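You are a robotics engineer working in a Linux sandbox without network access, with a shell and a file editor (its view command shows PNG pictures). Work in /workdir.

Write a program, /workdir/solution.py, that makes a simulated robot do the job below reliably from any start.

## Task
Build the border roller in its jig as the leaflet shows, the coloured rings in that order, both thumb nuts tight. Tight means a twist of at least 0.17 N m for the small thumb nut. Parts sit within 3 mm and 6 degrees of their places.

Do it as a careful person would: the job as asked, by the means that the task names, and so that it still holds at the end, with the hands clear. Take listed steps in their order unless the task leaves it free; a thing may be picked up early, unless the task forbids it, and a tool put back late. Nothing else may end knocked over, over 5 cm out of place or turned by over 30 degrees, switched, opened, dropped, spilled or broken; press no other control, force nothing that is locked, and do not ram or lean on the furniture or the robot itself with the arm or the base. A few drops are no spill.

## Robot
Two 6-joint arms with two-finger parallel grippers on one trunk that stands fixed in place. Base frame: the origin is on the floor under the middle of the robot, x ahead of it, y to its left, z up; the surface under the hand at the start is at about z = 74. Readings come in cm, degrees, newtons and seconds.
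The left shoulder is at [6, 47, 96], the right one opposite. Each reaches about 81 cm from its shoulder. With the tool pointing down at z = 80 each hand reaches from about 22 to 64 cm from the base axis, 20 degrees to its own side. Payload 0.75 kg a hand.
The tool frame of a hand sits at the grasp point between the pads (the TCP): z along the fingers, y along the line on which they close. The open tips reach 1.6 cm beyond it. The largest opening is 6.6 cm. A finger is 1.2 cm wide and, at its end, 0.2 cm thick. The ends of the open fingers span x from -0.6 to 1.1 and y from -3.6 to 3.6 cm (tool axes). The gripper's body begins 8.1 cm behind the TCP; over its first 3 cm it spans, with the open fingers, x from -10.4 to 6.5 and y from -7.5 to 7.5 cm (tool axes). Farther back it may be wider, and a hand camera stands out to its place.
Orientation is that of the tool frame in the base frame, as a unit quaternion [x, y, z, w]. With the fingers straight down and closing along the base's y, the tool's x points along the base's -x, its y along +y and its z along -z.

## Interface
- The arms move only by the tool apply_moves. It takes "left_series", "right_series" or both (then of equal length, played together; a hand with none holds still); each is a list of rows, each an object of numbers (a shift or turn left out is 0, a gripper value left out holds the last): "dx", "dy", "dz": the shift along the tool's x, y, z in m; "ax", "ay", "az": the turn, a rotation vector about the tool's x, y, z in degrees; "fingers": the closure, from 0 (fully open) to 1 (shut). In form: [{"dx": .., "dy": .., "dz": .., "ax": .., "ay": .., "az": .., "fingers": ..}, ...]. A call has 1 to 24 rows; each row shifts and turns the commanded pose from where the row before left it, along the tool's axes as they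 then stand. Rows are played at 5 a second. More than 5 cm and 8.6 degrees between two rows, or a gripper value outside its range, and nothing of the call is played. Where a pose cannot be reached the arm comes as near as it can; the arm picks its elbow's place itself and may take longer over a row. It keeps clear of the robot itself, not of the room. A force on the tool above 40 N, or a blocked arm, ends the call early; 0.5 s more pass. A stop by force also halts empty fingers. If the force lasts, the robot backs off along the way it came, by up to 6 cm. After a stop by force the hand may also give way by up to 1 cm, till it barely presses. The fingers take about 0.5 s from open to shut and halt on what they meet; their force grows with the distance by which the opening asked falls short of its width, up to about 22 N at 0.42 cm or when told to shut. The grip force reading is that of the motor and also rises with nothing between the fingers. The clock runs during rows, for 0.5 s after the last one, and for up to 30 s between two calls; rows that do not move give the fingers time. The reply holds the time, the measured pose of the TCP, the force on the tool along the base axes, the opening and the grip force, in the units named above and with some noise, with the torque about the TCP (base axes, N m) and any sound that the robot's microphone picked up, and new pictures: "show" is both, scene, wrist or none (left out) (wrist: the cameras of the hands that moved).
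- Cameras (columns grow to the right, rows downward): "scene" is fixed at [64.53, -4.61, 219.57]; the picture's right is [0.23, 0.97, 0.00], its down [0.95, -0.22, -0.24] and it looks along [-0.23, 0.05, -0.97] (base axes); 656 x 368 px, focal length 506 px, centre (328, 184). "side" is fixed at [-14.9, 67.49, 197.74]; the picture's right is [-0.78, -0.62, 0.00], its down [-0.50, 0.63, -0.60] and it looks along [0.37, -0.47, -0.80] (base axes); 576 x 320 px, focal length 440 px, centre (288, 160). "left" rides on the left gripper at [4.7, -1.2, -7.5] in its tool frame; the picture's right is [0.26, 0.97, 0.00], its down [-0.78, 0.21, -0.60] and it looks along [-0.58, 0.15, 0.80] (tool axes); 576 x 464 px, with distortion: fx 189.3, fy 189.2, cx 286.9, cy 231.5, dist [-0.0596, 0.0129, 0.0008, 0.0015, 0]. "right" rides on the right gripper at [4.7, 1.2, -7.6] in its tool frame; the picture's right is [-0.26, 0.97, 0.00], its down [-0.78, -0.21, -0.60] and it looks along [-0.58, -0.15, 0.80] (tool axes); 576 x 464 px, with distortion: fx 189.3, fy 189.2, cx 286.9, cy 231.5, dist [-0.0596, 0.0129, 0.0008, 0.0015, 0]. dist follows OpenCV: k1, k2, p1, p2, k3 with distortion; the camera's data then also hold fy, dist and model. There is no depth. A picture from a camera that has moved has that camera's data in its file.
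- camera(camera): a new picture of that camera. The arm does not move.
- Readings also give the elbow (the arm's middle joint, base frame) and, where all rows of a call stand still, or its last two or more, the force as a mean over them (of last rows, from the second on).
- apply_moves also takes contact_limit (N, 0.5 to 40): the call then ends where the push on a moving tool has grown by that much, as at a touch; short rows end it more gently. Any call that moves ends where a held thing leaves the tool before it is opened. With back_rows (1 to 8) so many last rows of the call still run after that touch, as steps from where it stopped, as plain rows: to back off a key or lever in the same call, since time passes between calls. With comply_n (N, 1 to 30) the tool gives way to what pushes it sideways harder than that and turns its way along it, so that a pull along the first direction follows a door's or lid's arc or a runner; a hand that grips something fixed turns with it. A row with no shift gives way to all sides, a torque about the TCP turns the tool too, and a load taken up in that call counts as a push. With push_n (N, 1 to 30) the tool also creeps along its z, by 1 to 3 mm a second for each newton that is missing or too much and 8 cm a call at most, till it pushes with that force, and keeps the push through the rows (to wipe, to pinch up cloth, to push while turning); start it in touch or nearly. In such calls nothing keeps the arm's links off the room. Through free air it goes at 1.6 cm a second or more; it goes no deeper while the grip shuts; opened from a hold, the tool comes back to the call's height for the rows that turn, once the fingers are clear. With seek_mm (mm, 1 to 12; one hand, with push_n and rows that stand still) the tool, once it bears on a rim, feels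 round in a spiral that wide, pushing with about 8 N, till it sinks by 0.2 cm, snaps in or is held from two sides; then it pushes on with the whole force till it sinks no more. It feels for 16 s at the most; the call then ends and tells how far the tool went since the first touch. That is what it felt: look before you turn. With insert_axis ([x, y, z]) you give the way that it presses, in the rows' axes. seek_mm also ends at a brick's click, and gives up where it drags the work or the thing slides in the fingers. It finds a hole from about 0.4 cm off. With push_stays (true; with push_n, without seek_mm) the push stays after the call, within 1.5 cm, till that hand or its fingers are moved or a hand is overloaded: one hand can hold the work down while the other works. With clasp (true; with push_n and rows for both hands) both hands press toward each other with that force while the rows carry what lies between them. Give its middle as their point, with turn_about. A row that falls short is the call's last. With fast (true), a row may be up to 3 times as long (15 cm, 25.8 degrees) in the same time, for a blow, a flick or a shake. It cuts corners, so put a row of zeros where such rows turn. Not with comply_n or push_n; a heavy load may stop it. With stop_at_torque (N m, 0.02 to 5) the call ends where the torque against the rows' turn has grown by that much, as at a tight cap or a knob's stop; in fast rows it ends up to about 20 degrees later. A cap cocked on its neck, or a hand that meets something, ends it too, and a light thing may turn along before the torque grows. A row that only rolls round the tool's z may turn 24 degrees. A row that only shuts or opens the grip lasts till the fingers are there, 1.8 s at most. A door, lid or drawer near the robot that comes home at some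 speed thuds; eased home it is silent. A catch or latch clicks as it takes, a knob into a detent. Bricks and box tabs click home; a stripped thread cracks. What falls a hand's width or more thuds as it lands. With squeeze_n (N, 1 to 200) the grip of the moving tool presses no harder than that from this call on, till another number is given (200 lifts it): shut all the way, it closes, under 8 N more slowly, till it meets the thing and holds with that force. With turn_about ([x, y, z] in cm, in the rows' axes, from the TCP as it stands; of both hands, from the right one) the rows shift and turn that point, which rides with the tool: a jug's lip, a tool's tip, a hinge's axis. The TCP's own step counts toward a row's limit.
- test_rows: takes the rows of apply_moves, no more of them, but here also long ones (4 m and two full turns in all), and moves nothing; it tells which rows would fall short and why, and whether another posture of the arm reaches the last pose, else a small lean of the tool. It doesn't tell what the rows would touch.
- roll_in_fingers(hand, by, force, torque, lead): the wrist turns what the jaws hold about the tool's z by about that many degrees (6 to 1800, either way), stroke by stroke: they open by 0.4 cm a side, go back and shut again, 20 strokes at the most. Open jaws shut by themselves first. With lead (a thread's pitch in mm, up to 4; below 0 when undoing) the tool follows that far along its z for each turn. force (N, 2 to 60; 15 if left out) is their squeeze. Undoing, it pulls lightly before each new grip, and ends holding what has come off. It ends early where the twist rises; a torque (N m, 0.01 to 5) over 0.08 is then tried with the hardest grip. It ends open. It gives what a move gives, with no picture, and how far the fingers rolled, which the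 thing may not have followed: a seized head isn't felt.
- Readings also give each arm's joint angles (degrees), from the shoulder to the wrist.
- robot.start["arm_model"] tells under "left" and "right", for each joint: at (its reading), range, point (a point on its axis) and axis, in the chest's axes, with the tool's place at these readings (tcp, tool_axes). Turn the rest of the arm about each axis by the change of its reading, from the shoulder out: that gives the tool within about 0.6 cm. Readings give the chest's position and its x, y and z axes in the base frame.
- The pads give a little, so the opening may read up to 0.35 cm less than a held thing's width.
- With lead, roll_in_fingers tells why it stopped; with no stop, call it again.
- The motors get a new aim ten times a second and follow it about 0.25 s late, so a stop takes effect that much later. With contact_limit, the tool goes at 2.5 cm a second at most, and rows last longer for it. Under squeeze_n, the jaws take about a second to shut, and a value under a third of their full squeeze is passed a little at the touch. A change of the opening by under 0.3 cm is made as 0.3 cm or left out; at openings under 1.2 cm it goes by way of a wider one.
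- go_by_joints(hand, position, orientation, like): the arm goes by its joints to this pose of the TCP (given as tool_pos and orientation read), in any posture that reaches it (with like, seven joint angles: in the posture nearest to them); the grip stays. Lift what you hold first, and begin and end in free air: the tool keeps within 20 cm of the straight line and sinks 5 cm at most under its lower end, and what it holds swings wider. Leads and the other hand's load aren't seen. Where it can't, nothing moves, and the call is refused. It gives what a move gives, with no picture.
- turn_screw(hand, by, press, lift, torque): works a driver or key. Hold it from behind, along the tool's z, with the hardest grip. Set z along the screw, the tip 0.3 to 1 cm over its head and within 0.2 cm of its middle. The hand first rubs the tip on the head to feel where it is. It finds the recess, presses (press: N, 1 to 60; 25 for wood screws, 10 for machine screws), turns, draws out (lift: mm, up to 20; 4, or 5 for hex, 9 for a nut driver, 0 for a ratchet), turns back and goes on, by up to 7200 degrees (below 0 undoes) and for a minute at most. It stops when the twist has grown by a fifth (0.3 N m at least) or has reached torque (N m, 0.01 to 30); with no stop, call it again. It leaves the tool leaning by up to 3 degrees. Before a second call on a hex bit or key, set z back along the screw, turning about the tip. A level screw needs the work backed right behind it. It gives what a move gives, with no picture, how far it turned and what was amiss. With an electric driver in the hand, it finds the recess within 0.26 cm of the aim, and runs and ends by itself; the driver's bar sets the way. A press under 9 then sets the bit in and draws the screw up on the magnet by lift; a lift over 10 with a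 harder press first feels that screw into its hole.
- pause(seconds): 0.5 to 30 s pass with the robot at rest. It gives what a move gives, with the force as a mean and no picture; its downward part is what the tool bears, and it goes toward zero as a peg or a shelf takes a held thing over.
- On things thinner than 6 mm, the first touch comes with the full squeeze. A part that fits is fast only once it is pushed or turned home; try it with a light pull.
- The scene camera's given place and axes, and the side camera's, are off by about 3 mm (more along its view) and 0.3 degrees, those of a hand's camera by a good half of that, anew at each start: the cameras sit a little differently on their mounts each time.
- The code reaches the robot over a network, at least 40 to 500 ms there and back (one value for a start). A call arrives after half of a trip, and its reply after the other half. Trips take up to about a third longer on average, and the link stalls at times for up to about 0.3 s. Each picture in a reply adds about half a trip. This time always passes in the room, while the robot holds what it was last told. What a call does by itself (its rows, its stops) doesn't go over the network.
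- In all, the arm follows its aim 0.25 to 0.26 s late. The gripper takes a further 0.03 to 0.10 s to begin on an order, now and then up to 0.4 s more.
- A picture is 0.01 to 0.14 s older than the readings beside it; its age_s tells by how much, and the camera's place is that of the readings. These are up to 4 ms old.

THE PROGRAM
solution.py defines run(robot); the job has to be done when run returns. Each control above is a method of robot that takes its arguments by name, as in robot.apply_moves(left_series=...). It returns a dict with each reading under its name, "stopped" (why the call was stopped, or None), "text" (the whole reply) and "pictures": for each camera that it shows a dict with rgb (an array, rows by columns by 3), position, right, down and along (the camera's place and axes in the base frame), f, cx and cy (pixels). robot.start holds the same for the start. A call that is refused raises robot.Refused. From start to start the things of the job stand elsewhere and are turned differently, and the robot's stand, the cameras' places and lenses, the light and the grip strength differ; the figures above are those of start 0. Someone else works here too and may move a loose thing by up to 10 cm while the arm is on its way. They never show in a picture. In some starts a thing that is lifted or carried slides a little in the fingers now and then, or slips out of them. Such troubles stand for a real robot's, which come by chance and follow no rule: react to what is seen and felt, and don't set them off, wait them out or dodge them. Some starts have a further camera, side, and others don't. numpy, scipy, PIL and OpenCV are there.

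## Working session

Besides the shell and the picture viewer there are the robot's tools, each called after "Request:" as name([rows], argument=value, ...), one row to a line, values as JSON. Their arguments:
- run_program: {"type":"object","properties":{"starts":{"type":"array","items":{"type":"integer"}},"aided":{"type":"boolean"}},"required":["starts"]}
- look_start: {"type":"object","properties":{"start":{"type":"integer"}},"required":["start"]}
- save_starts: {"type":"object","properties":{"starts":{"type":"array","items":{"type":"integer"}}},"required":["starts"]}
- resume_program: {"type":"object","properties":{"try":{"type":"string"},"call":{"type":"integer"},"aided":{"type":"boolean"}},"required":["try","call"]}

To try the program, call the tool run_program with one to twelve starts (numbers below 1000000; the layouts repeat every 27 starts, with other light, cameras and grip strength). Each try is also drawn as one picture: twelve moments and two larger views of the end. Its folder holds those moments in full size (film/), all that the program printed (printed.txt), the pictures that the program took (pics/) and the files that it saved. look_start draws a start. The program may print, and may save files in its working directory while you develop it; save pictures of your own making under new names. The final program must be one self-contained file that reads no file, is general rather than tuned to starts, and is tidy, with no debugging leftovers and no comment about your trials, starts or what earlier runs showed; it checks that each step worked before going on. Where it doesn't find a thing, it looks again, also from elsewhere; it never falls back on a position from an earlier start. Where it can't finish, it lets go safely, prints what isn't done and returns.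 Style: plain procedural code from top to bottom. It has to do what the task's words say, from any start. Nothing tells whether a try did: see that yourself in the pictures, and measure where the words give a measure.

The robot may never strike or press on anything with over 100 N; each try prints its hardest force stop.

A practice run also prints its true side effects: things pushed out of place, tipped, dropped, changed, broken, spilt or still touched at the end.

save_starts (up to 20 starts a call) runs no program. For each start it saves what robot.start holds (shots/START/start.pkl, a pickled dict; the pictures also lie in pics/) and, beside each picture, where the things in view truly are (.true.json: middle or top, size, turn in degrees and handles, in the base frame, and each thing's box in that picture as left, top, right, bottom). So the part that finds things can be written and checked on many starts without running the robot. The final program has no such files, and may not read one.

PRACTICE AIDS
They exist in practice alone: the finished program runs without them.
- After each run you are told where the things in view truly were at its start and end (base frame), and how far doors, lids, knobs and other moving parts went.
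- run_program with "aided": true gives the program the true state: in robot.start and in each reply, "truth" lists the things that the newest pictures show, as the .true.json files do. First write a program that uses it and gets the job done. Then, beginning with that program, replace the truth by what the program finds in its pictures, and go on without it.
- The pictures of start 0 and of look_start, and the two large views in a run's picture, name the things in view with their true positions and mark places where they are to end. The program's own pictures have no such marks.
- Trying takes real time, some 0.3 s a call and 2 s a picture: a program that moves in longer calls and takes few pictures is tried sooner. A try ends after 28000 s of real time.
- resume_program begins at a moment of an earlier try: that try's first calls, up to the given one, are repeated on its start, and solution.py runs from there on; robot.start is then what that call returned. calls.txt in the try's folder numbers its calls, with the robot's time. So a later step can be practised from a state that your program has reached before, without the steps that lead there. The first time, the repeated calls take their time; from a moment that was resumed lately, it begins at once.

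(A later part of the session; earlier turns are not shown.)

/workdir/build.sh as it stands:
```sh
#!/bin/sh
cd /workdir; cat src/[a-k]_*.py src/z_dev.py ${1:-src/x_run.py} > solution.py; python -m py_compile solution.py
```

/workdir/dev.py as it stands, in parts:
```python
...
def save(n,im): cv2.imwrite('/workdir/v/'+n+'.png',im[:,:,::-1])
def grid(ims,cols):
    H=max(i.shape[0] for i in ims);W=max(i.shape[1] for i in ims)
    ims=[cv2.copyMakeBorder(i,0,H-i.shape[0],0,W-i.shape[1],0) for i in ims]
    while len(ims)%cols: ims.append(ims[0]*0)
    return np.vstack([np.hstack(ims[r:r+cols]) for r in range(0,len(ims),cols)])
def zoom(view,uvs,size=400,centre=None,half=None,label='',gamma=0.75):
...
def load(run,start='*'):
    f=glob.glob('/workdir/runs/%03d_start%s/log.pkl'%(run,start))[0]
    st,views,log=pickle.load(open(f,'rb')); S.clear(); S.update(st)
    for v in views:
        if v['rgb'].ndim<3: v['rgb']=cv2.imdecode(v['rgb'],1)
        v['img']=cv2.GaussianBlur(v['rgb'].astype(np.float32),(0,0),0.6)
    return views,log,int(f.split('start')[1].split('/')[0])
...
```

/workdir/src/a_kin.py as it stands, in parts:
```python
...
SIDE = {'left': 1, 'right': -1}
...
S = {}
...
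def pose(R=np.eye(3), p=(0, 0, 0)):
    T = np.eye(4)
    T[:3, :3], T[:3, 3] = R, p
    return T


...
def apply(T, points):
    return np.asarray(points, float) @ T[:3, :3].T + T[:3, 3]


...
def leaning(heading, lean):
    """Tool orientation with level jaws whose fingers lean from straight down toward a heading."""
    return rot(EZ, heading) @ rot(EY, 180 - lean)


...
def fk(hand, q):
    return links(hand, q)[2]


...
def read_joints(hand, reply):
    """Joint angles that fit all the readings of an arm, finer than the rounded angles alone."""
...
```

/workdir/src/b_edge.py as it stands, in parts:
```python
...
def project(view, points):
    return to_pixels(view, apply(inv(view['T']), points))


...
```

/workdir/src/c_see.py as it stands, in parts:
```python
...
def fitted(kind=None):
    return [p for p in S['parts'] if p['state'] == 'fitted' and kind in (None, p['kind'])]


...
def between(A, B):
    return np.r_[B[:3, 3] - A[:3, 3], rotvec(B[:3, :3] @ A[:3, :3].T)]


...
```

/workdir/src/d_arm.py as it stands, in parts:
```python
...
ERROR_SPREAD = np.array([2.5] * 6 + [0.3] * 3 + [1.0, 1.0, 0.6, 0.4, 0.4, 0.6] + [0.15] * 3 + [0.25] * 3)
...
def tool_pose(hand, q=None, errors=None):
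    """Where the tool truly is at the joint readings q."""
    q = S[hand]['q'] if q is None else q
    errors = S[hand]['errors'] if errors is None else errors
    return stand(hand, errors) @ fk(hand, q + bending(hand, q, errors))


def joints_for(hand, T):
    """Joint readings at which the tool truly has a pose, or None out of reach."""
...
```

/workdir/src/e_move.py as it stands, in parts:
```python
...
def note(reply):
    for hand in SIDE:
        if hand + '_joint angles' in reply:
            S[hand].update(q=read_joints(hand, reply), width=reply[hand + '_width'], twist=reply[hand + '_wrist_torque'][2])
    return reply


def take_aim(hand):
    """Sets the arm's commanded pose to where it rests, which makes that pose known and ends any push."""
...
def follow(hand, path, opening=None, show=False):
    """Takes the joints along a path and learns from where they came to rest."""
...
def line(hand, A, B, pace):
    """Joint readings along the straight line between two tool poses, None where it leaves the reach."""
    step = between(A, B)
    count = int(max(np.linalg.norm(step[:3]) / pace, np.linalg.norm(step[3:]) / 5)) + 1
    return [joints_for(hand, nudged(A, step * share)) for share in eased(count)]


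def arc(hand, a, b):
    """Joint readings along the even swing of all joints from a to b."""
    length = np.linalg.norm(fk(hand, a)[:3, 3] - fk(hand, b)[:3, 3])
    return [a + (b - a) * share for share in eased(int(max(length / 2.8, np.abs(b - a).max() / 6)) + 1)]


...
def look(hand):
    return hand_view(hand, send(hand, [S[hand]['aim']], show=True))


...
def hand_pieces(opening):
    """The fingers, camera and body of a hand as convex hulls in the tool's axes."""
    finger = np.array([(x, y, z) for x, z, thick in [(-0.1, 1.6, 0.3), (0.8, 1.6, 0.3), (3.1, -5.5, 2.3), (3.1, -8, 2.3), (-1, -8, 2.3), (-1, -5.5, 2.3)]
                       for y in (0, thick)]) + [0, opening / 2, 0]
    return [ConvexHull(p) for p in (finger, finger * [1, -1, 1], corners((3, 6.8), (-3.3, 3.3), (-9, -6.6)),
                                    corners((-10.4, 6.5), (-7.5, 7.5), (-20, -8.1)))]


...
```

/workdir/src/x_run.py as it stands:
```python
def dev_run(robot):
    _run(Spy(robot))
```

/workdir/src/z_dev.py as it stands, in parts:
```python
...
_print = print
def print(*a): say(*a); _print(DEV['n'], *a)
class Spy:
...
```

```bash
cd /workdir; cat > t29.py <<'E'
exec(open('dev.py').read())
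V,log,s=load(24)
nuts=fitted('nut')
for n,name,kw,r in log:
    if not (370<n<760) or name!='apply_moves': continue
    hand='left' if 'left_series' in kw else 'right'
    rows=kw[hand+'_series']
    if len(rows)>15 and r[hand+'_width']<2.6 and abs(sum(x['az'] for x in rows))>40:
        q=read_joints(hand,r); T=tool_pose(hand,q)
        nut=nuts[0] if n<500 else nuts[1]
        c=(S['frame']@nut['seat'])[:3,3]
        c=apply(T,[0.65,0,1.6])
        F=np.array(r[hand+'_force']); M=np.array(r[hand+'_wrist_torque'])
        Mn=M+np.cross((T[:3,3]-c)/100,F)
        # joint torques
        J=np.stack([between(fk(hand,q),fk(hand,q+0.01*e))/0.01 for e in np.eye(6)],1)
        tau=J[:3].T@F/100*180/np.pi+J[3:].T@M
        print(n,hand,'w',r[hand+'_width'],r[hand+'_gripper_force'],'F',F,'M',M,'about nut %.2f'%Mn[2],'tau',tau,'q',q.round(0))
E
python t29.py | cut -c1-220
```

```text
375 right w 2.27 33.1 F [-6.6 -9.1  1.8] M [ 0.06 -0.07  0.09] about nut 0.14 tau [-0.87 -0.33  1.69  0.02  1.99 -0.03] q [ 56.  53.  47. -34.  69.  84.]
380 right w 2.26 33.2 F [-6.7 -9.1  1.1] M [ 0.19 -0.11  0.1 ] about nut 0.15 tau [-0.8  -0.01  1.82  0.15  1.9   0.04] q [ 56.  52.  47. -34.  69.  84.]
384 right w 2.26 32.8 F [-5.7 -9.1  1.3] M [ 0.21 -0.12  0.08] about nut 0.13 tau [-1.28 -0.21  1.6  -0.    1.82  0.07] q [ 56.  53.  47. -35.  69.  85.]
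388 right w 2.25 33.0 F [-6.3 -9.3  0.4] M [ 0.08 -0.14  0.12] about nut 0.17 tau [-1.06  0.49  2.11  0.07  1.99 -0.04] q [ 56.  53.  47. -35.  69.  84.]
392 right w 2.25 32.8 F [-4.9 -8.7  1.3] M [ 0.18 -0.04  0.14] about nut 0.19 tau [-1.41 -0.2   1.49 -0.05  1.7  -0.01] q [ 56.  53.  47. -35.  69.  85.]
396 right w 2.25 33.4 F [-4.7 -9.   0.4] M [ 0.18 -0.08  0.13] about nut 0.18 tau [-1.64  0.34  1.81 -0.03  1.76  0.  ] q [ 56.  53.  47. -35.  69.  84.]
400 right w 2.24 33.0 F [-6.2 -8.3  0.4] M [ 0.06 -0.17  0.1 ] about nut 0.14 tau [-0.69  0.41  1.93  0.1   1.81 -0.03] q [ 56.  52.  47. -35.  69.  84.]
404 right w 2.24 33.4 F [-4.7 -8.   0.2] M [ 0.17 -0.11  0.11] about nut 0.15 tau [-1.23  0.4   1.69  0.03  1.59  0.02] q [ 56.  53.  47. -35.  70.  85.]
408 right w 2.24 33.4 F [-5.9 -9.   1.5] M [ 0.2  -0.06  0.06] about nut 0.11 tau [-1.16 -0.28  1.55  0.05  1.86  0.07] q [ 56.  53.  46. -34.  70.  85.]
412 right w 2.23 33.2 F [-5.7 -8.9  0.6] M [ 0.24 -0.19  0.12] about nut 0.17 tau [-1.17  0.15  1.7   0.02  1.73  0.06] q [ 56.  53.  45. -34.  70.  84.]
416 right w 2.23 33.4 F [-5.5 -8.5  0.3] M [ 0.2  -0.09  0.1 ] about nut 0.14 tau [-1.1   0.39  1.83  0.13  1.73  0.04] q [ 56.  53.  46. -34.  70.  85.]
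420 right w 2.23 33.3 F [-6.4 -8.5  1.3] M [ 0.18 -0.16  0.09] about nut 0.14 tau [-0.71 -0.21  1.56  0.08  1.76  0.05] q [ 56.  53.  46. -34.  70.  84.]
424 right w 2.23 33.0 F [-5.6 -8.3  0.7] M [ 0.19 -0.18  0.07] about nut 0.11 tau [-0.99  0.1   1.61  0.03  1.68  0.07] q [ 56.  53.  45. -34.  70.  85.]
428 right w 2.24 32.6 F [-5.6 -9.1  0.8] M [ 0.19 -0.15  0.13] about nut 0.18 tau [-1.28  0.1   1.73 -0.02  1.8   0.02] q [ 56.  53.  46. -34.  70.  84.]
432 right w 2.24 33.2 F [ -6.4 -10.4   1. ] M [ 0.27 -0.07  0.14] about nut 0.19 tau [-1.46  0.06  1.96  0.09  2.06  0.05] q [ 56.  53.  46. -35.  70.  85.]
436 right w 2.24 33.0 F [-5.  -9.3  0.4] M [0.21 0.06 0.1 ] about nut 0.15 tau [-1.66  0.43  1.95  0.12  1.88  0.03] q [ 56.  53.  46. -34.  70.  85.]
440 right w 2.24 32.8 F [-6.1 -9.2  0.5] M [0.26 0.04 0.15] about nut 0.20 tau [-1.08  0.37  1.97  0.27  1.88  0.02] q [ 56.  53.  46. -34.  70.  85.]
444 right w 2.23 32.6 F [-4.3 -8.3  0.6] M [ 0.08 -0.15  0.33] about nut 0.37 tau [-1.32  0.2   1.59 -0.21  1.53 -0.21] q [ 56.  53.  45. -35.  70.  83.]
448 right w 2.26 33.5 F [-4.8 -8.5 -0.4] M [ 0.15 -0.04  0.21] about nut 0.25 tau [-1.3   0.86  2.03  0.09  1.69 -0.08] q [ 56.  53.  45. -34.  70.  84.]
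452 right w 2.26 33.0 F [-5.6 -9.2  0.4] M [ 0.13 -0.08  0.22] about nut 0.27 tau [-1.24  0.44  1.96  0.02  1.85 -0.1 ] q [ 56.  53.  45. -34.  70.  84.]
456 right w 2.27 32.9 F [-6.  -8.9  1. ] M [ 0.21 -0.1   0.26] about nut 0.31 tau [-0.89 -0.01  1.66  0.06  1.73 -0.08] q [ 56.  54.  45. -34.  71.  83.]
460 right w 2.27 33.1 F [-3.8 -7.5  0.6] M [ 0.19 -0.1   0.22] about nut 0.26 tau [-1.31  0.07  1.33 -0.1   1.35 -0.06] q [ 56.  53.  45. -34.  70.  83.]
464 right w 2.28 32.9 F [-5.2 -8.5  0.3] M [ 0.2  -0.03  0.23] about nut 0.27 tau [-1.1   0.41  1.8   0.11  1.66 -0.07] q [ 56.  53.  45. -34.  70.  83.]
468 right w 2.28 33.3 F [-5.2 -9.8  1.3] M [0.2  0.   0.29] about nut 0.34 tau [-1.61 -0.1   1.71 -0.07  1.85 -0.13] q [ 56.  53.  45. -34.  70.  83.]
472 right w 2.28 33.1 F [-3.9 -7.4  0.9] M [ 0.17 -0.08  0.3 ] about nut 0.34 tau [-1.14 -0.09  1.25 -0.12  1.31 -0.14] q [ 56.  53.  45. -34.  70.  83.]
476 right w 2.28 32.9 F [-5.6 -8.6  1.3] M [ 0.19 -0.03  0.37] about nut 0.42 tau [-0.82 -0.17  1.53  0.03  1.61 -0.19] q [ 56.  53.  45. -34.  71.  83.]
480 right w 2.28 33.0 F [-4.8 -8.1  0.1] M [ 0.11 -0.06  0.33] about nut 0.37 tau [-1.    0.55  1.82  0.02  1.56 -0.2 ] q [ 56.  53.  46. -34.  70.  83.]
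484 right w 2.28 32.3 F [-5.7 -9.3  1.1] M [ 0.12 -0.09  0.3 ] about nut 0.35 tau [-1.14  0.03  1.77 -0.06  1.82 -0.17] q [ 56.  53.  46. -34.  70.  83.]
488 right w 2.28 33.1 F [-6.5 -8.8  1.2] M [ 0.12 -0.08  0.34] about nut 0.39 tau [-0.52 -0.04  1.74  0.07  1.77 -0.2 ] q [ 56.  53.  46. -34.  70.  82.]
492 right w 2.28 33.2 F [-5.9 -9.   0.5] M [ 0.06 -0.1   0.36] about nut 0.41 tau [-0.86  0.42  1.98 -0.    1.8  -0.25] q [ 56.  53.  46. -34.  70.  82.]
541 left w 2.23 33.0 F [-5.1  3.8  1.3] M [ 0.06 -0.05  0.09] about nut 0.12 tau [ 0.47 -0.34  0.94 -0.1   1.11  0.05] q [ 34.  50.  52.  39.  67. -85.]
545 left w 2.23 32.8 F [-9.8  7.   2. ] M [-0.21 -0.05  0.11] about nut 0.16 tau [ 1.08 -0.52  1.77  0.06  2.09  0.03] q [ 34.  50.  51.  39.  67. -84.]
549 left w 2.23 33.4 F [-8.9  5.2  1.6] M [ 0.2  -0.12  0.07] about nut 0.12 tau [ 1.52 -0.22  1.7  -0.18  1.92  0.01] q [ 34.  51.  51.  39.  67. -84.]
553 left w 2.23 33.4 F [-9.3  5.3  1.4] M [ 0.16 -0.11  0.1 ] about nut 0.15 tau [ 1.61 -0.09  1.84 -0.15  1.98  0.03] q [ 34.  50.  51.  39.  67. -85.]
557 left w 2.23 33.2 F [-9.6  5.4  1.6] M [ 0.13 -0.25  0.13] about nut 0.18 tau [ 1.67 -0.31  1.71 -0.17  1.91 -0.03] q [ 34.  51.  51.  39.  67. -85.]
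561 left w 2.23 32.9 F [-9.7  6.8  1.1] M [-0.16 -0.03  0.12] about nut 0.17 tau [ 1.1   0.07  2.09 -0.05  2.1   0.06] q [ 34.  50.  51.  39.  67. -84.]
565 left w 2.23 32.5 F [-8.8  4.5  1.2] M [-0.08 -0.16  0.09] about nut 0.14 tau [ 1.76 -0.2   1.54  0.07  1.73 -0.04] q [ 34.  51.  51.  39.  68. -84.]
569 left w 2.23 33.0 F [-9.8  6.3  0.7] M [ 0.13 -0.26  0.1 ] about nut 0.15 tau [ 1.39  0.27  2.12 -0.38  2.04 -0.06] q [ 34.  51.  50.  39.  68. -85.]
573 left w 2.23 32.6 F [-9.9  5.   0.3] M [ 0.1  -0.29  0.06] about nut 0.11 tau [ 2.05  0.43  2.07 -0.25  1.97 -0.12] q [ 34.  51.  50.  39.  68. -85.]
577 left w 2.23 33.1 F [-10.2   6.    1. ] M [-0.18 -0.17  0.09] about nut 0.14 tau [ 1.71 -0.    1.95  0.02  2.06 -0.06] q [ 34.  51.  50.  39.  68. -84.]
581 left w 2.23 32.9 F [-11.    7.2   1.7] M [-0.15 -0.1   0.08] about nut 0.14 tau [ 1.54 -0.27  2.05  0.01  2.34 -0.02] q [ 34.  51.  49.  39.  69. -84.]
585 left w 2.23 32.9 F [-8.5  5.2  1.2] M [ 0.09 -0.29  0.04] about nut 0.08 tau [ 1.38 -0.2   1.52 -0.24  1.72 -0.13] q [ 34.  52.  49.  39.  69. -84.]
589 left w 2.23 33.1 F [-9.4  5.5  0.2] M [-0.16 -0.25  0.1 ] about nut 0.15 tau [ 1.58  0.36  1.96 -0.11  1.83 -0.1 ] q [ 34.  51.  50.  39.  68. -84.]
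593 left w 2.24 33.7 F [-10.6   6.6   0.6] M [-0.08 -0.06  0.12] about nut 0.18 tau [ 1.59  0.43  2.35 -0.08  2.28  0.05] q [ 34.  52.  49.  39.  69. -84.]
597 left w 2.23 33.0 F [-10.4   4.2   1.7] M [ 0.05 -0.27  0.1 ] about nut 0.15 tau [ 2.6  -0.45  1.56  0.12  1.96 -0.08] q [ 34.  51.  50.  39.  68. -84.]
601 left w 2.23 33.2 F [-10.7   7.1   1.7] M [-0.13 -0.27  0.13] about nut 0.19 tau [ 1.42 -0.41  1.86 -0.09  2.14 -0.08] q [ 34.  51.  49.  39.  69. -84.]
605 left w 2.24 33.0 F [-10.3   5.5   0.5] M [-0.14 -0.24  0.09] about nut 0.14 tau [ 1.98  0.25  2.01 -0.02  2.02 -0.09] q [ 34.  51.  49.  39.  69. -84.]
611 left w 2.23 33.4 F [-10.8   8.    1.8] M [-0.1  -0.22  0.11] about nut 0.17 tau [ 1.09 -0.39  1.98 -0.19  2.28 -0.06] q [ 34.  52.  49.  39.  69. -84.]
615 left w 2.24 32.3 F [-10.1   5.2   0.4] M [-0.07 -0.12  0.19] about nut 0.24 tau [1.95 0.42 2.11 0.03 2.01 0.07] q [ 34.  52.  49.  38.  69. -83.]
619 left w 2.25 33.2 F [-9.7  6.1  2.4] M [-0.07 -0.09  0.17] about nut 0.22 tau [ 1.39 -0.77  1.49  0.12  1.99  0.07] q [ 34.  51.  49.  39.  69. -83.]
623 left w 2.25 32.9 F [-9.7  5.7  0.3] M [-0.08 -0.14  0.17] about nut 0.22 tau [ 1.57  0.45  2.11 -0.08  1.97  0.04] q [ 34.  51.  49.  39.  69. -83.]
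627 left w 2.25 33.4 F [-9.6  4.7  0.7] M [-0.13 -0.15  0.17] about nut 0.22 tau [1.96 0.13 1.79 0.13 1.85 0.02] q [ 34.  52.  49.  39.  69. -83.]
631 left w 2.26 32.9 F [-8.8  4.5  1.2] M [-0.1  -0.13  0.2 ] about nut 0.25 tau [ 1.67 -0.21  1.5   0.15  1.68  0.06] q [ 34.  51.  49.  39.  69. -83.]
635 left w 2.27 32.5 F [-10.    6.1   2.2] M [-0.11 -0.16  0.19] about nut 0.24 tau [ 1.49 -0.71  1.54  0.11  1.97  0.04] q [ 34.  51.  50.  39.  69. -84.]
639 left w 2.27 32.3 F [-9.8  5.8  2.7] M [-0.07 -0.13  0.2 ] about nut 0.25 tau [ 1.52 -0.99  1.35  0.18  1.93  0.07] q [ 34.  51.  49.  39.  69. -83.]
643 left w 2.28 33.7 F [-10.5   6.4   1.2] M [-0.08 -0.14  0.26] about nut 0.32 tau [ 1.51 -0.02  2.02 -0.01  2.09  0.11] q [ 34.  52.  49.  39.  69. -83.]
647 left w 2.28 33.2 F [-10.6   5.3   1.3] M [-0.07 -0.15  0.26] about nut 0.32 tau [ 2.03 -0.12  1.89  0.14  2.03  0.1 ] q [ 34.  51.  49.  39.  69. -83.]
653 left w 0.46 33.4 F [-9.   4.7  6.6] M [-0.11  0.03  0.17] about nut 0.22 tau [ 1.73 -3.45 -0.24  0.88  1.73  0.13] q [ 34.  51.  48.  39.  69. -83.]
657 left w 2.28 33.4 F [-11.    5.6   1.7] M [-0.09 -0.07  0.25] about nut 0.31 tau [ 2.07 -0.27  1.89  0.23  2.17  0.14] q [ 34.  52.  48.  39.  70. -82.]
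661 left w 2.28 33.3 F [-9.7  5.6  2. ] M [-0.03 -0.15  0.27] about nut 0.32 tau [ 1.49 -0.57  1.53  0.09  1.87  0.11] q [ 34.  52.  49.  39.  69. -83.]
668 left w 2.28 32.9 F [-7.9  4.8  3. ] M [-0.02 -0.16  0.3 ] about nut 0.34 tau [ 1.03 -1.3   0.84  0.17  1.43  0.13] q [ 34.  51.  51.  39.  67. -83.]
674 left w 2.29 32.8 F [-9.3  5.9  1.8] M [-0.03 -0.14  0.29] about nut 0.34 tau [ 1.18 -0.43  1.62  0.    1.81  0.14] q [ 34.  51.  50.  39.  67. -82.]
680 left w 2.29 33.2 F [-10.3   7.3   0.3] M [ 0.04 -0.17  0.28] about nut 0.34 tau [ 0.99  0.64  2.5  -0.37  2.14  0.12] q [ 34.  51.  50.  39.  68. -82.]
686 left w 2.28 32.8 F [-10.7   6.3   1.3] M [-0.07 -0.09  0.34] about nut 0.40 tau [ 1.57 -0.02  2.08  0.06  2.1   0.2 ] q [ 34.  51.  50.  39.  68. -82.]
690 left w 2.28 33.1 F [-10.1   6.3   1.3] M [-0.1  -0.06  0.37] about nut 0.42 tau [ 1.28 -0.05  2.    0.06  1.98  0.24] q [ 34.  51.  50.  39.  67. -82.]
694 left w 2.28 32.8 F [-9.1  5.3  2.1] M [-0.08 -0.11  0.36] about nut 0.41 tau [ 1.29 -0.67  1.4   0.18  1.68  0.2 ] q [ 34.  51.  50.  39.  67. -83.]
698 left w 2.27 33.5 F [-10.    4.9   1.4] M [-0.07 -0.16  0.37] about nut 0.42 tau [ 1.85 -0.24  1.71  0.18  1.8   0.18] q [ 34.  51.  50.  39.  68. -82.]
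702 left w 2.27 32.6 F [-12.1   7.3   2.3] M [-0.07 -0.04  0.39] about nut 0.45 tau [ 1.7  -0.48  2.14  0.17  2.41  0.27] q [ 34.  51.  50.  39.  68. -82.]
706 left w 2.27 33.0 F [-9.   5.6  0.9] M [-0.09 -0.08  0.38] about nut 0.43 tau [1.1  0.08 1.84 0.03 1.72 0.24] q [ 34.  51.  50.  39.  68. -82.]
710 left w 2.26 33.1 F [-10.5   6.5   1.4] M [-0.11 -0.07  0.41] about nut 0.47 tau [ 1.32 -0.1   2.04  0.09  2.03  0.26] q [ 34.  51.  50.  39.  68. -82.]
714 left w 2.26 33.0 F [-10.1   6.3   1.3] M [-0.03 -0.09  0.35] about nut 0.40 tau [ 1.3  -0.04  2.01 -0.01  1.99  0.21] q [ 34.  51.  50.  39.  67. -82.]
718 left w 2.26 33.1 F [-11.7   5.6   1.3] M [-0.03 -0.13  0.42] about nut 0.48 tau [ 2.26 -0.    2.17  0.18  2.17  0.24] q [ 34.  51.  50.  39.  68. -82.]
722 left w 2.26 33.4 F [-11.2   6.8   1.1] M [-0.07 -0.2   0.4 ] about nut 0.46 tau [ 1.53  0.05  2.19 -0.04  2.12  0.18] q [ 34.  51.  49.  39.  68. -82.]
726 left w 2.25 33.2 F [-8.8  5.   0.4] M [-0.03 -0.03  0.41] about nut 0.46 tau [1.26 0.43 1.98 0.02 1.69 0.3 ] q [ 34.  51.  50.  39.  67. -82.]
730 left w 2.25 33.0 F [-9.8  6.5  0.2] M [-0.11 -0.09  0.44] about nut 0.49 tau [ 1.    0.59  2.31 -0.09  1.9   0.27] q [ 34.  51.  50.  39.  68. -82.]
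734 left w 2.25 33.2 F [-9.   5.9  0.7] M [-0.11 -0.17  0.48] about nut 0.53 tau [ 0.86  0.14  1.85 -0.05  1.61  0.26] q [ 34.  51.  50.  39.  68. -82.]
738 left w 2.24 32.8 F [-10.9   6.6   0.2] M [-0.1  -0.12  0.48] about nut 0.54 tau [ 1.38  0.63  2.51 -0.06  2.06  0.29] q [ 34.  51.  50.  39.  67. -82.]
742 left w 2.24 33.0 F [-9.8  6.4  0.6] M [-0.13 -0.09  0.43] about nut 0.48 tau [ 1.03  0.32  2.16 -0.03  1.88  0.26] q [ 34.  51.  50.  39.  67. -82.]
746 left w 2.24 33.4 F [-9.7  5.3  1.4] M [ 0.01 -0.15  0.41] about nut 0.46 tau [ 1.5  -0.19  1.75  0.05  1.78  0.23] q [ 34.  51.  50.  39.  68. -82.]
750 left w 2.24 33.2 F [-9.9  5.8  1.7] M [-0.06 -0.18  0.38] about nut 0.43 tau [ 1.42 -0.42  1.67  0.07  1.82  0.18] q [ 34.  51.  50.  39.  67. -82.]
754 left w 2.24 33.2 F [-9.8  5.4  0.8] M [-0.1  -0.11  0.4 ] about nut 0.45 tau [1.52 0.16 1.96 0.09 1.82 0.23] q [ 34.  51.  50.  39.  67. -82.]
758 left w 2.24 33.3 F [-10.5   6.4   0.1] M [-0.09 -0.1   0.39] about nut 0.45 tau [ 1.41  0.68  2.45 -0.07  2.05  0.23] q [ 34.  51.  50.  39.  68. -82.]
```

```bash
cd /workdir; (python t14.py 1 3 4 7 9 10 12 14 > /tmp/a.txt 2>&1 &) ; python t14.py 16 19 20 22 23 24 25 26 > /tmp/b.txt 2>&1; sleep 5; cat /tmp/a.txt /tmp/b.txt | sed 's/, /\n/g' | grep -n '\*\*\|^[0-9]\|>' | cut -c1-150
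```

```text
1:1 5 s bus L1.0/-5
13:**nut the nut is out of reach [60.1 -5.  74.9]
15:**nut the nut is out of reach [ 63.8 -10.   74. ]
17:3 8 s bus r1.0>L0.9/2
22:gre r1.0>L1.0/-16
24:red r0.8>L0.9/-22
26:end r1.0>L0.9/-4
27:**bush the bush is out of reach [62.4  3.  74.9]
28:sid r0.8>L0.1/-46
33:4 11 s bus L0.7/2
38:gre r1.0>L0.9/-4
40:red r1.0>L0.9/-16
41:bla r1.0>L1.0/-4
42:end r1.0>L0.9/-10
43:bus r0.7>L0.9/-28
44:sid r0.8>L0.1/-46
47:nut r-0.1>L0.9/2
49:7 6 s bus L0.9/-5
50:cor l0.1>L0.9/-5
54:gre r1.0>L0.9/-29
59:**bush the bush is out of reach [54.3  1.1 74.9]
63:nut r0.3>L0.9/-5
65:9 10 s bus L0.9/-8
70:gre r1.0>L0.9/-34
71:yel l0.9>L0.9/-22
73:bla r1.0>L0.9/-22
74:end r1.0>L0.9/-16
76:sid r0.9>L0.9/-47
79:**nut the nut is out of reach [58.  -0.9 74.9]
81:10 11 s bus L0.8/-8
86:gre r1.0>L0.9/-16
87:yel l0.9>L0.9/-52
89:**black ring the black ring is out of reach [59.5 -3.7 74.9]
90:end r1.0>L0.9/-10
91:bus r1.0>L0.8/62
92:sid r0.9>L0.9/-47
95:**nut the nut is out of reach [56.4  4.1 74.9]
97:12 6 s bus L0.9/-5
103:yel l0.9>L0.9/1
105:**black ring the black ring is out of reach [61.7 -6.1 74.9]
107:bus l1.0>L0.9/-5
113:16 4 s bus L0.9/-5
120:red r0.9>L0.9/-5
125:**nut the nut is out of reach [61.2 -4.7 74.9]
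127:**nut the nut is out of reach [59.1  2.5 74.9]
129:19 9 s bus L1.0/-8
134:gre r1.0>L0.9/-16
136:red r0.0>L0.9/-16
137:bla r1.0>L0.9/-22
138:end r1.0>L0.9/-22
140:sid r0.9>L0.9/-47
143:**nut the nut is out of reach [58.   6.4 74.9]
145:20 6 s bus L0.8/-5
150:gre r1.0>L0.9/-35
151:yel l0.9>L0.9/1
152:red r0.3>L0.9/-35
153:**black ring the black ring is out of reach [59.6 -0.3 74.9]
161:22 9 s bus L1.0/2
162:cor l0.8>L0.9/2
166:gre r1.0>L0.9/-28
168:**red ring the red ring is out of reach [61.5 -8.8 74.9]
169:bla r1.0>L1.0/-4
170:end r1.0>L1.0/2
172:sid r0.8>L0.1/-46
177:23 9 s bus L0.9/-8
182:gre r0.9>L0.9/-28
185:bla r1.0>L0.9/-64
186:end r1.0>L0.9/8
188:**side plate second [ 34.  -12.   74.9]
193:24 5 s bus L0.9/-5
200:red r0.8>L0.9/-23
203:**bush the bush is out of reach [59.  -0.9 74.9]
209:25 6 s bus L0.9/-5
215:yel l0.9>L0.9/-5
223:**nut the nut is out of reach [58.1  1.8 74.9]
225:26 8 s bus r1.0>L0.9/-5
230:gre r1.0>L0.9/-17
232:**red ring the red ring is out of reach [62.3  -6.1  74.81]
```

View /workdir/start0/pics/000_side.png

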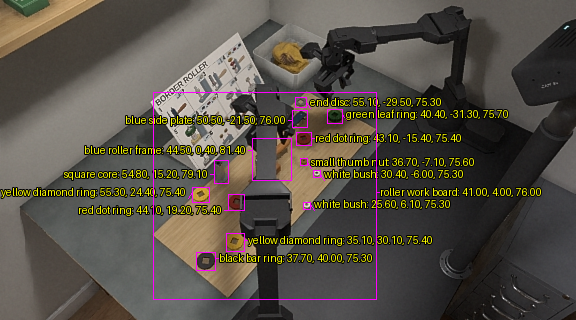

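```bash
cd /workdir; cat > src/x_hand.py <<'E'
def dev_run(robot):
    robot = Spy(robot)
    S.clear()
    S.update(robot=robot, parts=[], missed=None, astray=False)
    for hand in SIDE:
        S[hand] = {'errors': np.zeros(len(ERROR_SPREAD)), 'learnt': np.zeros((2, 6)), 'part': None, 'touching': False, 'shut': False}
    note(robot.start)
    _print('t0', time.time() % 10000)
    for hand in SIDE: take_aim(hand)
    follow('left', arc('left', S['left']['q'], joints_for('left', pose(leaning(-80, 55), (36, 6, 102)))))
    for k, hd in enumerate((0, -45, -90, 45, 90, 135, 180)):
        follow('right', arc('right', S['right']['q'], joints_for('right', pose(leaning(hd, 0), (36, -13, 96)))), 3.0 if k else None)
        look('left')
    _print('t1', time.time() % 10000)
E
./build.sh src/x_hand.py
```

```text
(no output)
```

Request:
run_program(starts=[6,7,8])

```text
start 6: the program ran to its end; ended at 31 s after 17 calls; force stops 0; side effects: none; picture: runs/025_start6/film.png
truly, at the start (base frame, cm): white bush middle [33.8, 5.0, 75.3], turned -169.0 degrees; square core middle [57.6, 11.3, 79.1], turned -177.0 degrees; black bar ring middle [46.8, 34.2, 75.3], turned -174.0 degrees; red dot ring middle [48.4, -20.5, 75.4], turned -13.0 degrees; yellow diamond ring middle [30.7, 21.4, 75.4], turned 145.0 degrees; green leaf ring middle [35.1, -38.7, 75.7], turned 67.0 degrees; yellow diamond ring middle [57.4, 23.2, 75.4], turned -62.0 degrees; red dot ring middle [44.5, 12.5, 75.4], turned -25.0 degrees; black bar ring middle [34.2, -14.0, 75.3], turned 143.0 degrees; end disc middle [44.2, -34.3, 75.3], turned 133.0 degrees; white bush middle [34.2, -1.9, 75.3], turned -163.0 degrees; blue side plate middle [55.5, -26.5, 76.0], turned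 -90.0 degrees; small thumb nut middle [59.0, -14.1, 75.6], turned 48.0 degrees; small thumb nut middle [55.9, -19.2, 75.6], turned 88.0 degrees; blue roller frame middle [49.5, -4.6, 81.4], turned -90.0 degrees; roller work board middle [46.0, -1.0, 76.0], turned -90.0 degrees
truly, at the end (base frame, cm): white bush middle [33.8, 5.0, 75.3], turned -169.0 degrees; square core middle [57.6, 11.3, 79.1], turned -177.0 degrees; black bar ring middle [46.8, 34.2, 75.3], turned -174.0 degrees; red dot ring middle [48.4, -20.5, 75.4], turned -13.0 degrees; yellow diamond ring middle [30.7, 21.4, 75.4], turned 145.0 degrees; green leaf ring middle [35.1, -38.7, 75.7], turned 67.0 degrees; yellow diamond ring middle [57.4, 23.2, 75.4], turned -62.0 degrees; red dot ring middle [44.5, 12.5, 75.4], turned -25.0 degrees; black bar ring middle [34.2, -14.0, 75.3], turned 143.0 degrees; end disc middle [44.2, -34.3, 75.3], turned 133.0 degrees; white bush middle [34.2, -1.9, 75.3], turned -163.0 degrees; blue side plate middle [55.5, -26.5, 76.0], turned -90.0 degrees; small thumb nut middle [59.0, -14.1, 75.6], turned 48.0 degrees; small thumb nut middle [55.9, -19.2, 75.6], turned 88.0 degrees; blue roller frame middle [49.5, -4.6, 81.4], turned -90.0 degrees; roller work board middle [46.0, -1.0, 76.0], turned -90.0 degrees
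t0 5163.756488800049
t1 5189.4116179943085
real 26 s

start 7: the program ran to its end; ended at 33 s after 17 calls; force stops 0; side effects: none; picture: runs/025_start7/film.png
truly, at the start (base frame, cm): white bush middle [28.3, -2.1, 74.4], turned 116.0 degrees; square core middle [57.9, 8.8, 79.1], turned -5.0 degrees; black bar ring middle [42.0, 32.0, 75.3], turned 103.0 degrees; red dot ring middle [36.4, -3.0, 75.4], turned 106.0 degrees; yellow diamond ring middle [33.2, 22.0, 75.4], turned -163.0 degrees; green leaf ring middle [34.9, -33.5, 75.7], turned -103.0 degrees; yellow diamond ring middle [54.5, 24.4, 75.4], turned 136.0 degrees; red dot ring middle [45.3, 10.0, 75.4], turned -116.0 degrees; black bar ring middle [33.8, -13.0, 75.3], turned 163.0 degrees; end disc middle [48.8, -36.1, 75.3], turned 97.0 degrees; white bush middle [54.3, 1.1, 75.3], turned -153.0 degrees; blue side plate middle [55.5, -26.5, 76.0], turned -90.0 degrees; small thumb nut middle [56.8, -7.8, 75.6], turned 2.0 degrees; small thumb nut middle [60.9, -17.1, 75.6], turned 177.0 degrees; blue roller frame middle [49.5, -4.6, 81.4], turned -90.0 degrees; roller work board middle [46.0, -1.0, 76.0], turned -90.0 degrees
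truly, at the end (base frame, cm): white bush middle [28.3, -2.1, 74.4], turned 116.0 degrees; square core middle [57.9, 8.8, 79.1], turned -5.0 degrees; black bar ring middle [42.0, 32.0, 75.3], turned 103.0 degrees; red dot ring middle [36.4, -3.0, 75.4], turned 106.0 degrees; yellow diamond ring middle [33.2, 22.0, 75.4], turned -163.0 degrees; green leaf ring middle [34.9, -33.5, 75.7], turned -103.0 degrees; yellow diamond ring middle [54.5, 24.4, 75.4], turned 136.0 degrees; red dot ring middle [45.3, 10.0, 75.4], turned -116.0 degrees; black bar ring middle [33.8, -13.0, 75.3], turned 163.0 degrees; end disc middle [48.8, -36.1, 75.3], turned 97.0 degrees; white bush middle [54.3, 1.1, 75.3], turned -153.0 degrees; blue side plate middle [55.5, -26.5, 76.0], turned -90.0 degrees; small thumb nut middle [56.8, -7.8, 75.6], turned 2.0 degrees; small thumb nut middle [60.9, -17.1, 75.6], turned 177.0 degrees; blue roller frame middle [49.5, -4.6, 81.4], turned -90.0 degrees; roller work board middle [46.0, -1.0, 76.0], turned -90.0 degrees
t0 5163.803690433502
t1 5189.865696430206
real 26 s

start 8: the program ran to its end; ended at 32 s after 18 calls; force stops 0; side effects: none; picture: runs/025_start8/film.png
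truly, at the start (base frame, cm): white bush middle [28.8, -5.6, 74.4], turned 24.0 degrees; square core middle [61.0, 8.5, 79.1], turned -168.0 degrees; black bar ring middle [47.3, 33.1, 75.3], turned -17.0 degrees; red dot ring middle [57.2, -12.9, 75.4], turned -23.0 degrees; yellow diamond ring middle [40.1, 25.6, 75.4], turned 2.0 degrees; green leaf ring middle [33.2, -38.2, 75.7], turned -37.0 degrees; yellow diamond ring middle [60.9, 21.2, 75.4], turned 136.0 degrees; red dot ring middle [44.5, 12.5, 75.4], turned -25.0 degrees; black bar ring middle [35.2, -18.8, 75.3], turned 72.0 degrees; end disc middle [41.5, -31.2, 75.3], turned -5.0 degrees; white bush middle [43.5, -19.5, 75.3], turned -145.0 degrees; blue side plate middle [55.5, -26.5, 76.0], turned -90.0 degrees; small thumb nut middle [43.7, -12.3, 75.6], turned 76.0 degrees; small thumb nut middle [33.2, 0.1, 75.6], turned 69.0 degrees; blue roller frame middle [49.5, -4.6, 81.4], turned -90.0 degrees; roller work board middle [46.0, -1.0, 76.0], turned -90.0 degrees
truly, at the end (base frame, cm): white bush middle [28.8, -5.6, 74.4], turned 24.0 degrees; square core middle [61.0, 8.5, 79.1], turned -168.0 degrees; black bar ring middle [47.3, 33.1, 75.3], turned -17.0 degrees; red dot ring middle [57.2, -12.9, 75.4], turned -23.0 degrees; yellow diamond ring middle [40.1, 25.6, 75.4], turned 2.0 degrees; green leaf ring middle [33.2, -38.2, 75.7], turned -37.0 degrees; yellow diamond ring middle [60.9, 21.2, 75.4], turned 136.0 degrees; red dot ring middle [44.5, 12.5, 75.4], turned -25.0 degrees; black bar ring middle [35.2, -18.8, 75.3], turned 72.0 degrees; end disc middle [41.5, -31.2, 75.3], turned -5.0 degrees; white bush middle [43.5, -19.5, 75.3], turned -145.0 degrees; blue side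 plate middle [55.5, -26.5, 76.0], turned -90.0 degrees; small thumb nut middle [43.7, -12.3, 75.6], turned 76.0 degrees; small thumb nut middle [33.2, 0.1, 75.6], turned 69.0 degrees; blue roller frame middle [49.5, -4.6, 81.4], turned -90.0 degrees; roller work board middle [46.0, -1.0, 76.0], turned -90.0 degrees
t0 5163.661008358002
t1 5189.587157011032
real 26 s
```

```bash
nproc; ps aux --sort=-%cpu | head -5
```

```text
2
USER       PID %CPU %MEM    VSZ   RSS TTY      STAT START   TIME COMMAND
root         1  0.2  0.3  68768 16060 ?        S<Ll 00:04   1:06 /process_api --firecracker-init --addr 0.0.0.0:2024 --max-ws-buffer-size 32768 --block-local-connections --log-vsock-port 5002 --control-vsock-port 5001 --listen-vsock-port 2024 --tcp-readiness-only --auth-required
root      4763  0.1  0.0      0     0 ?        I    07:15   0:00 [kdamond.0]
root      4848  0.0  0.0      0     0 ?        I    07:18   0:00 [kworker/0:1-virtio_vsock]
```

```bash
cd /workdir; free -m; cat > t30.py <<'E'
exec(open('dev.py').read())
V,log,s=load(25,6)
ims=[]
def wire(h,T):
    out=[]
    for a in h.points:
        for b in h.points:
            d=np.abs(a-b)>1e-6
            if d.sum()==1: out.append(np.linspace(a,b,25))
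    return apply(T,np.concatenate(out)) if out else apply(T,h.points)
for v in V:
    T=fk('right',v['S']['right']['q'])
    P=hand_pieces(v['S']['right']['width'])
    uv=[project(v,wire(h,T)) for h in P]
    c=project(v,apply(T,[0,0,-8]))
    ims.append(zoom(v,uv,520,c,150,v['n'],0.5))
save('a',grid(ims[:6],3))
E
python t30.py
```

```text
               total        used        free      shared  buff/cache   available
Mem:            3984         323        3610          13         272        3661
Swap:              0           0           0
```

View /workdir/v/a.png

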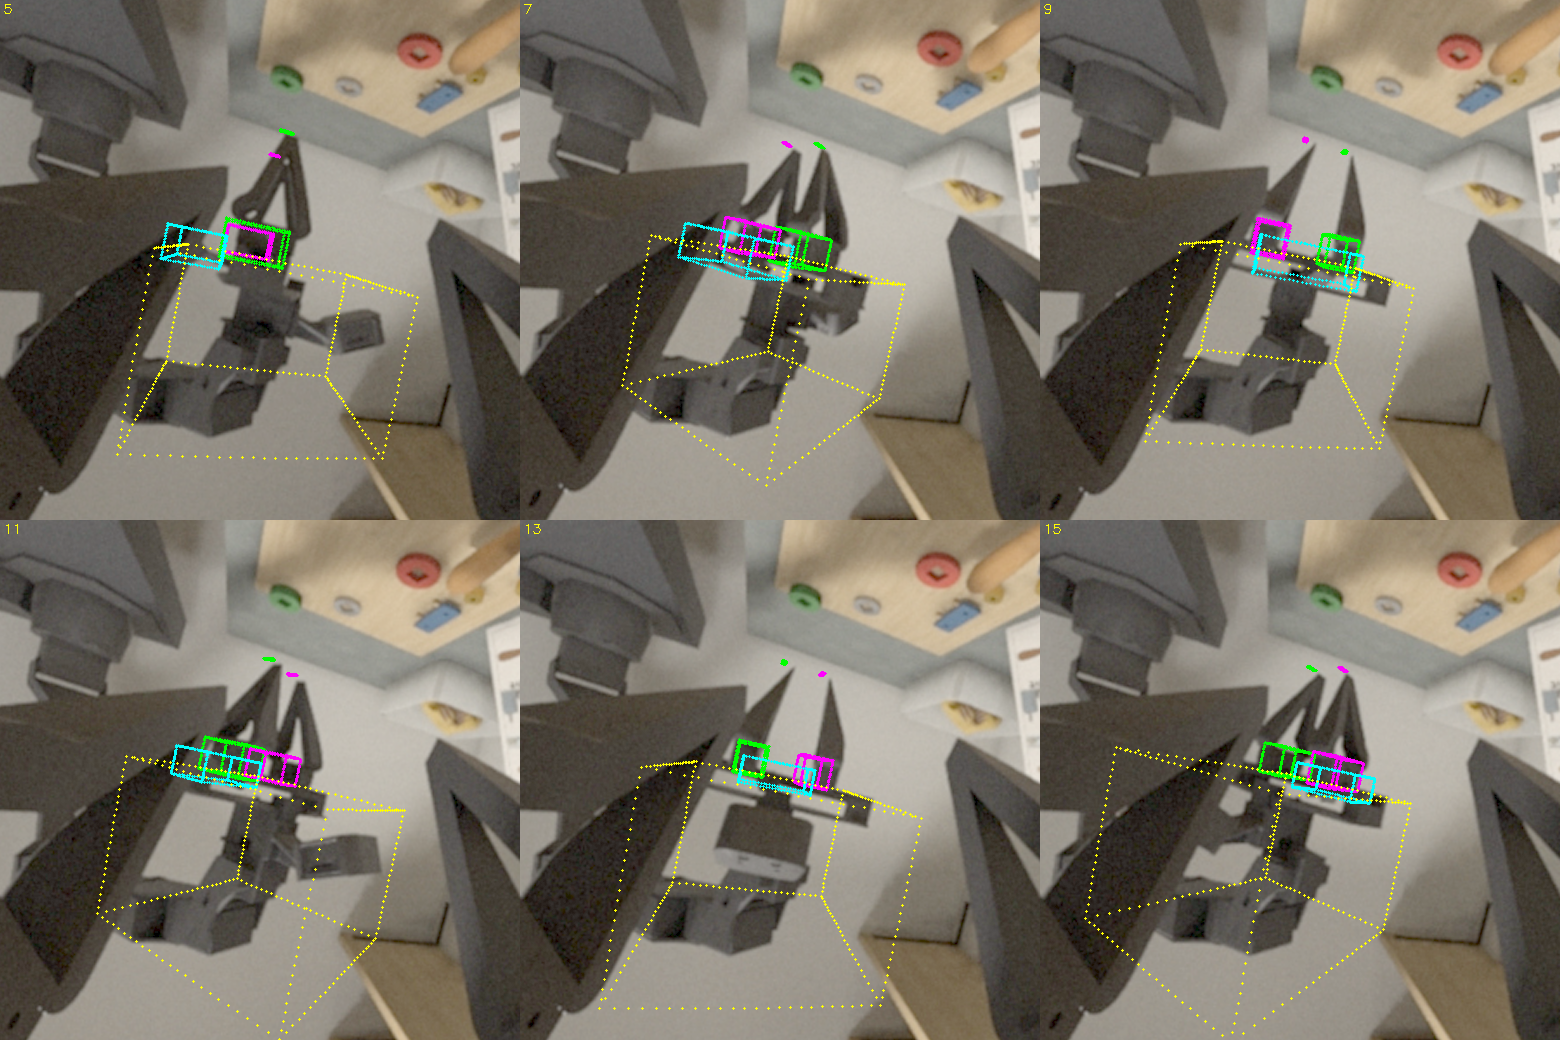

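```bash
cd /workdir; cat > t30.py <<'E'
exec(open('dev.py').read())
V,log,s=load(25,6)
def ortho(v,plane,fix):
    T=fk('right',v['S']['right']['q'])
    a,z=np.meshgrid(np.arange(-13,13,0.04),np.arange(3,-23,-0.04))
    P=np.stack([a,0*a+fix,z] if plane=='x' else [0*a+fix,a,z],-1)
    uv=project(v,apply(T,P)).astype(np.float32)
    im=cv2.remap(v['rgb'],uv[...,0],uv[...,1],cv2.INTER_CUBIC); im=(255*(im/255.)**0.55).astype(np.uint8)
    for k in range(-12,13,2):
        cv2.line(im,(int((k+13)*25),0),(int((k+13)*25),650),(0,200,0) if k else (255,0,0),1); cv2.putText(im,str(k),(int((k+13)*25)+2,12),0,0.4,(255,255,0),1)
    for k in range(2,-23,-2):
        cv2.line(im,(0,int((3-k)*25)),(650,int((3-k)*25)),(0,200,0) if k else (255,0,0),1); cv2.putText(im,str(k),(2,int((3-k)*25)-2),0,0.4,(255,255,0),1)
    return im
save('a',grid([ortho(V[0],'x',0),ortho(V[6],'x',0),ortho(V[2],'y',0),ortho(V[4],'y',0)],2))
E
python t30.py
```

```text
(no output)
```

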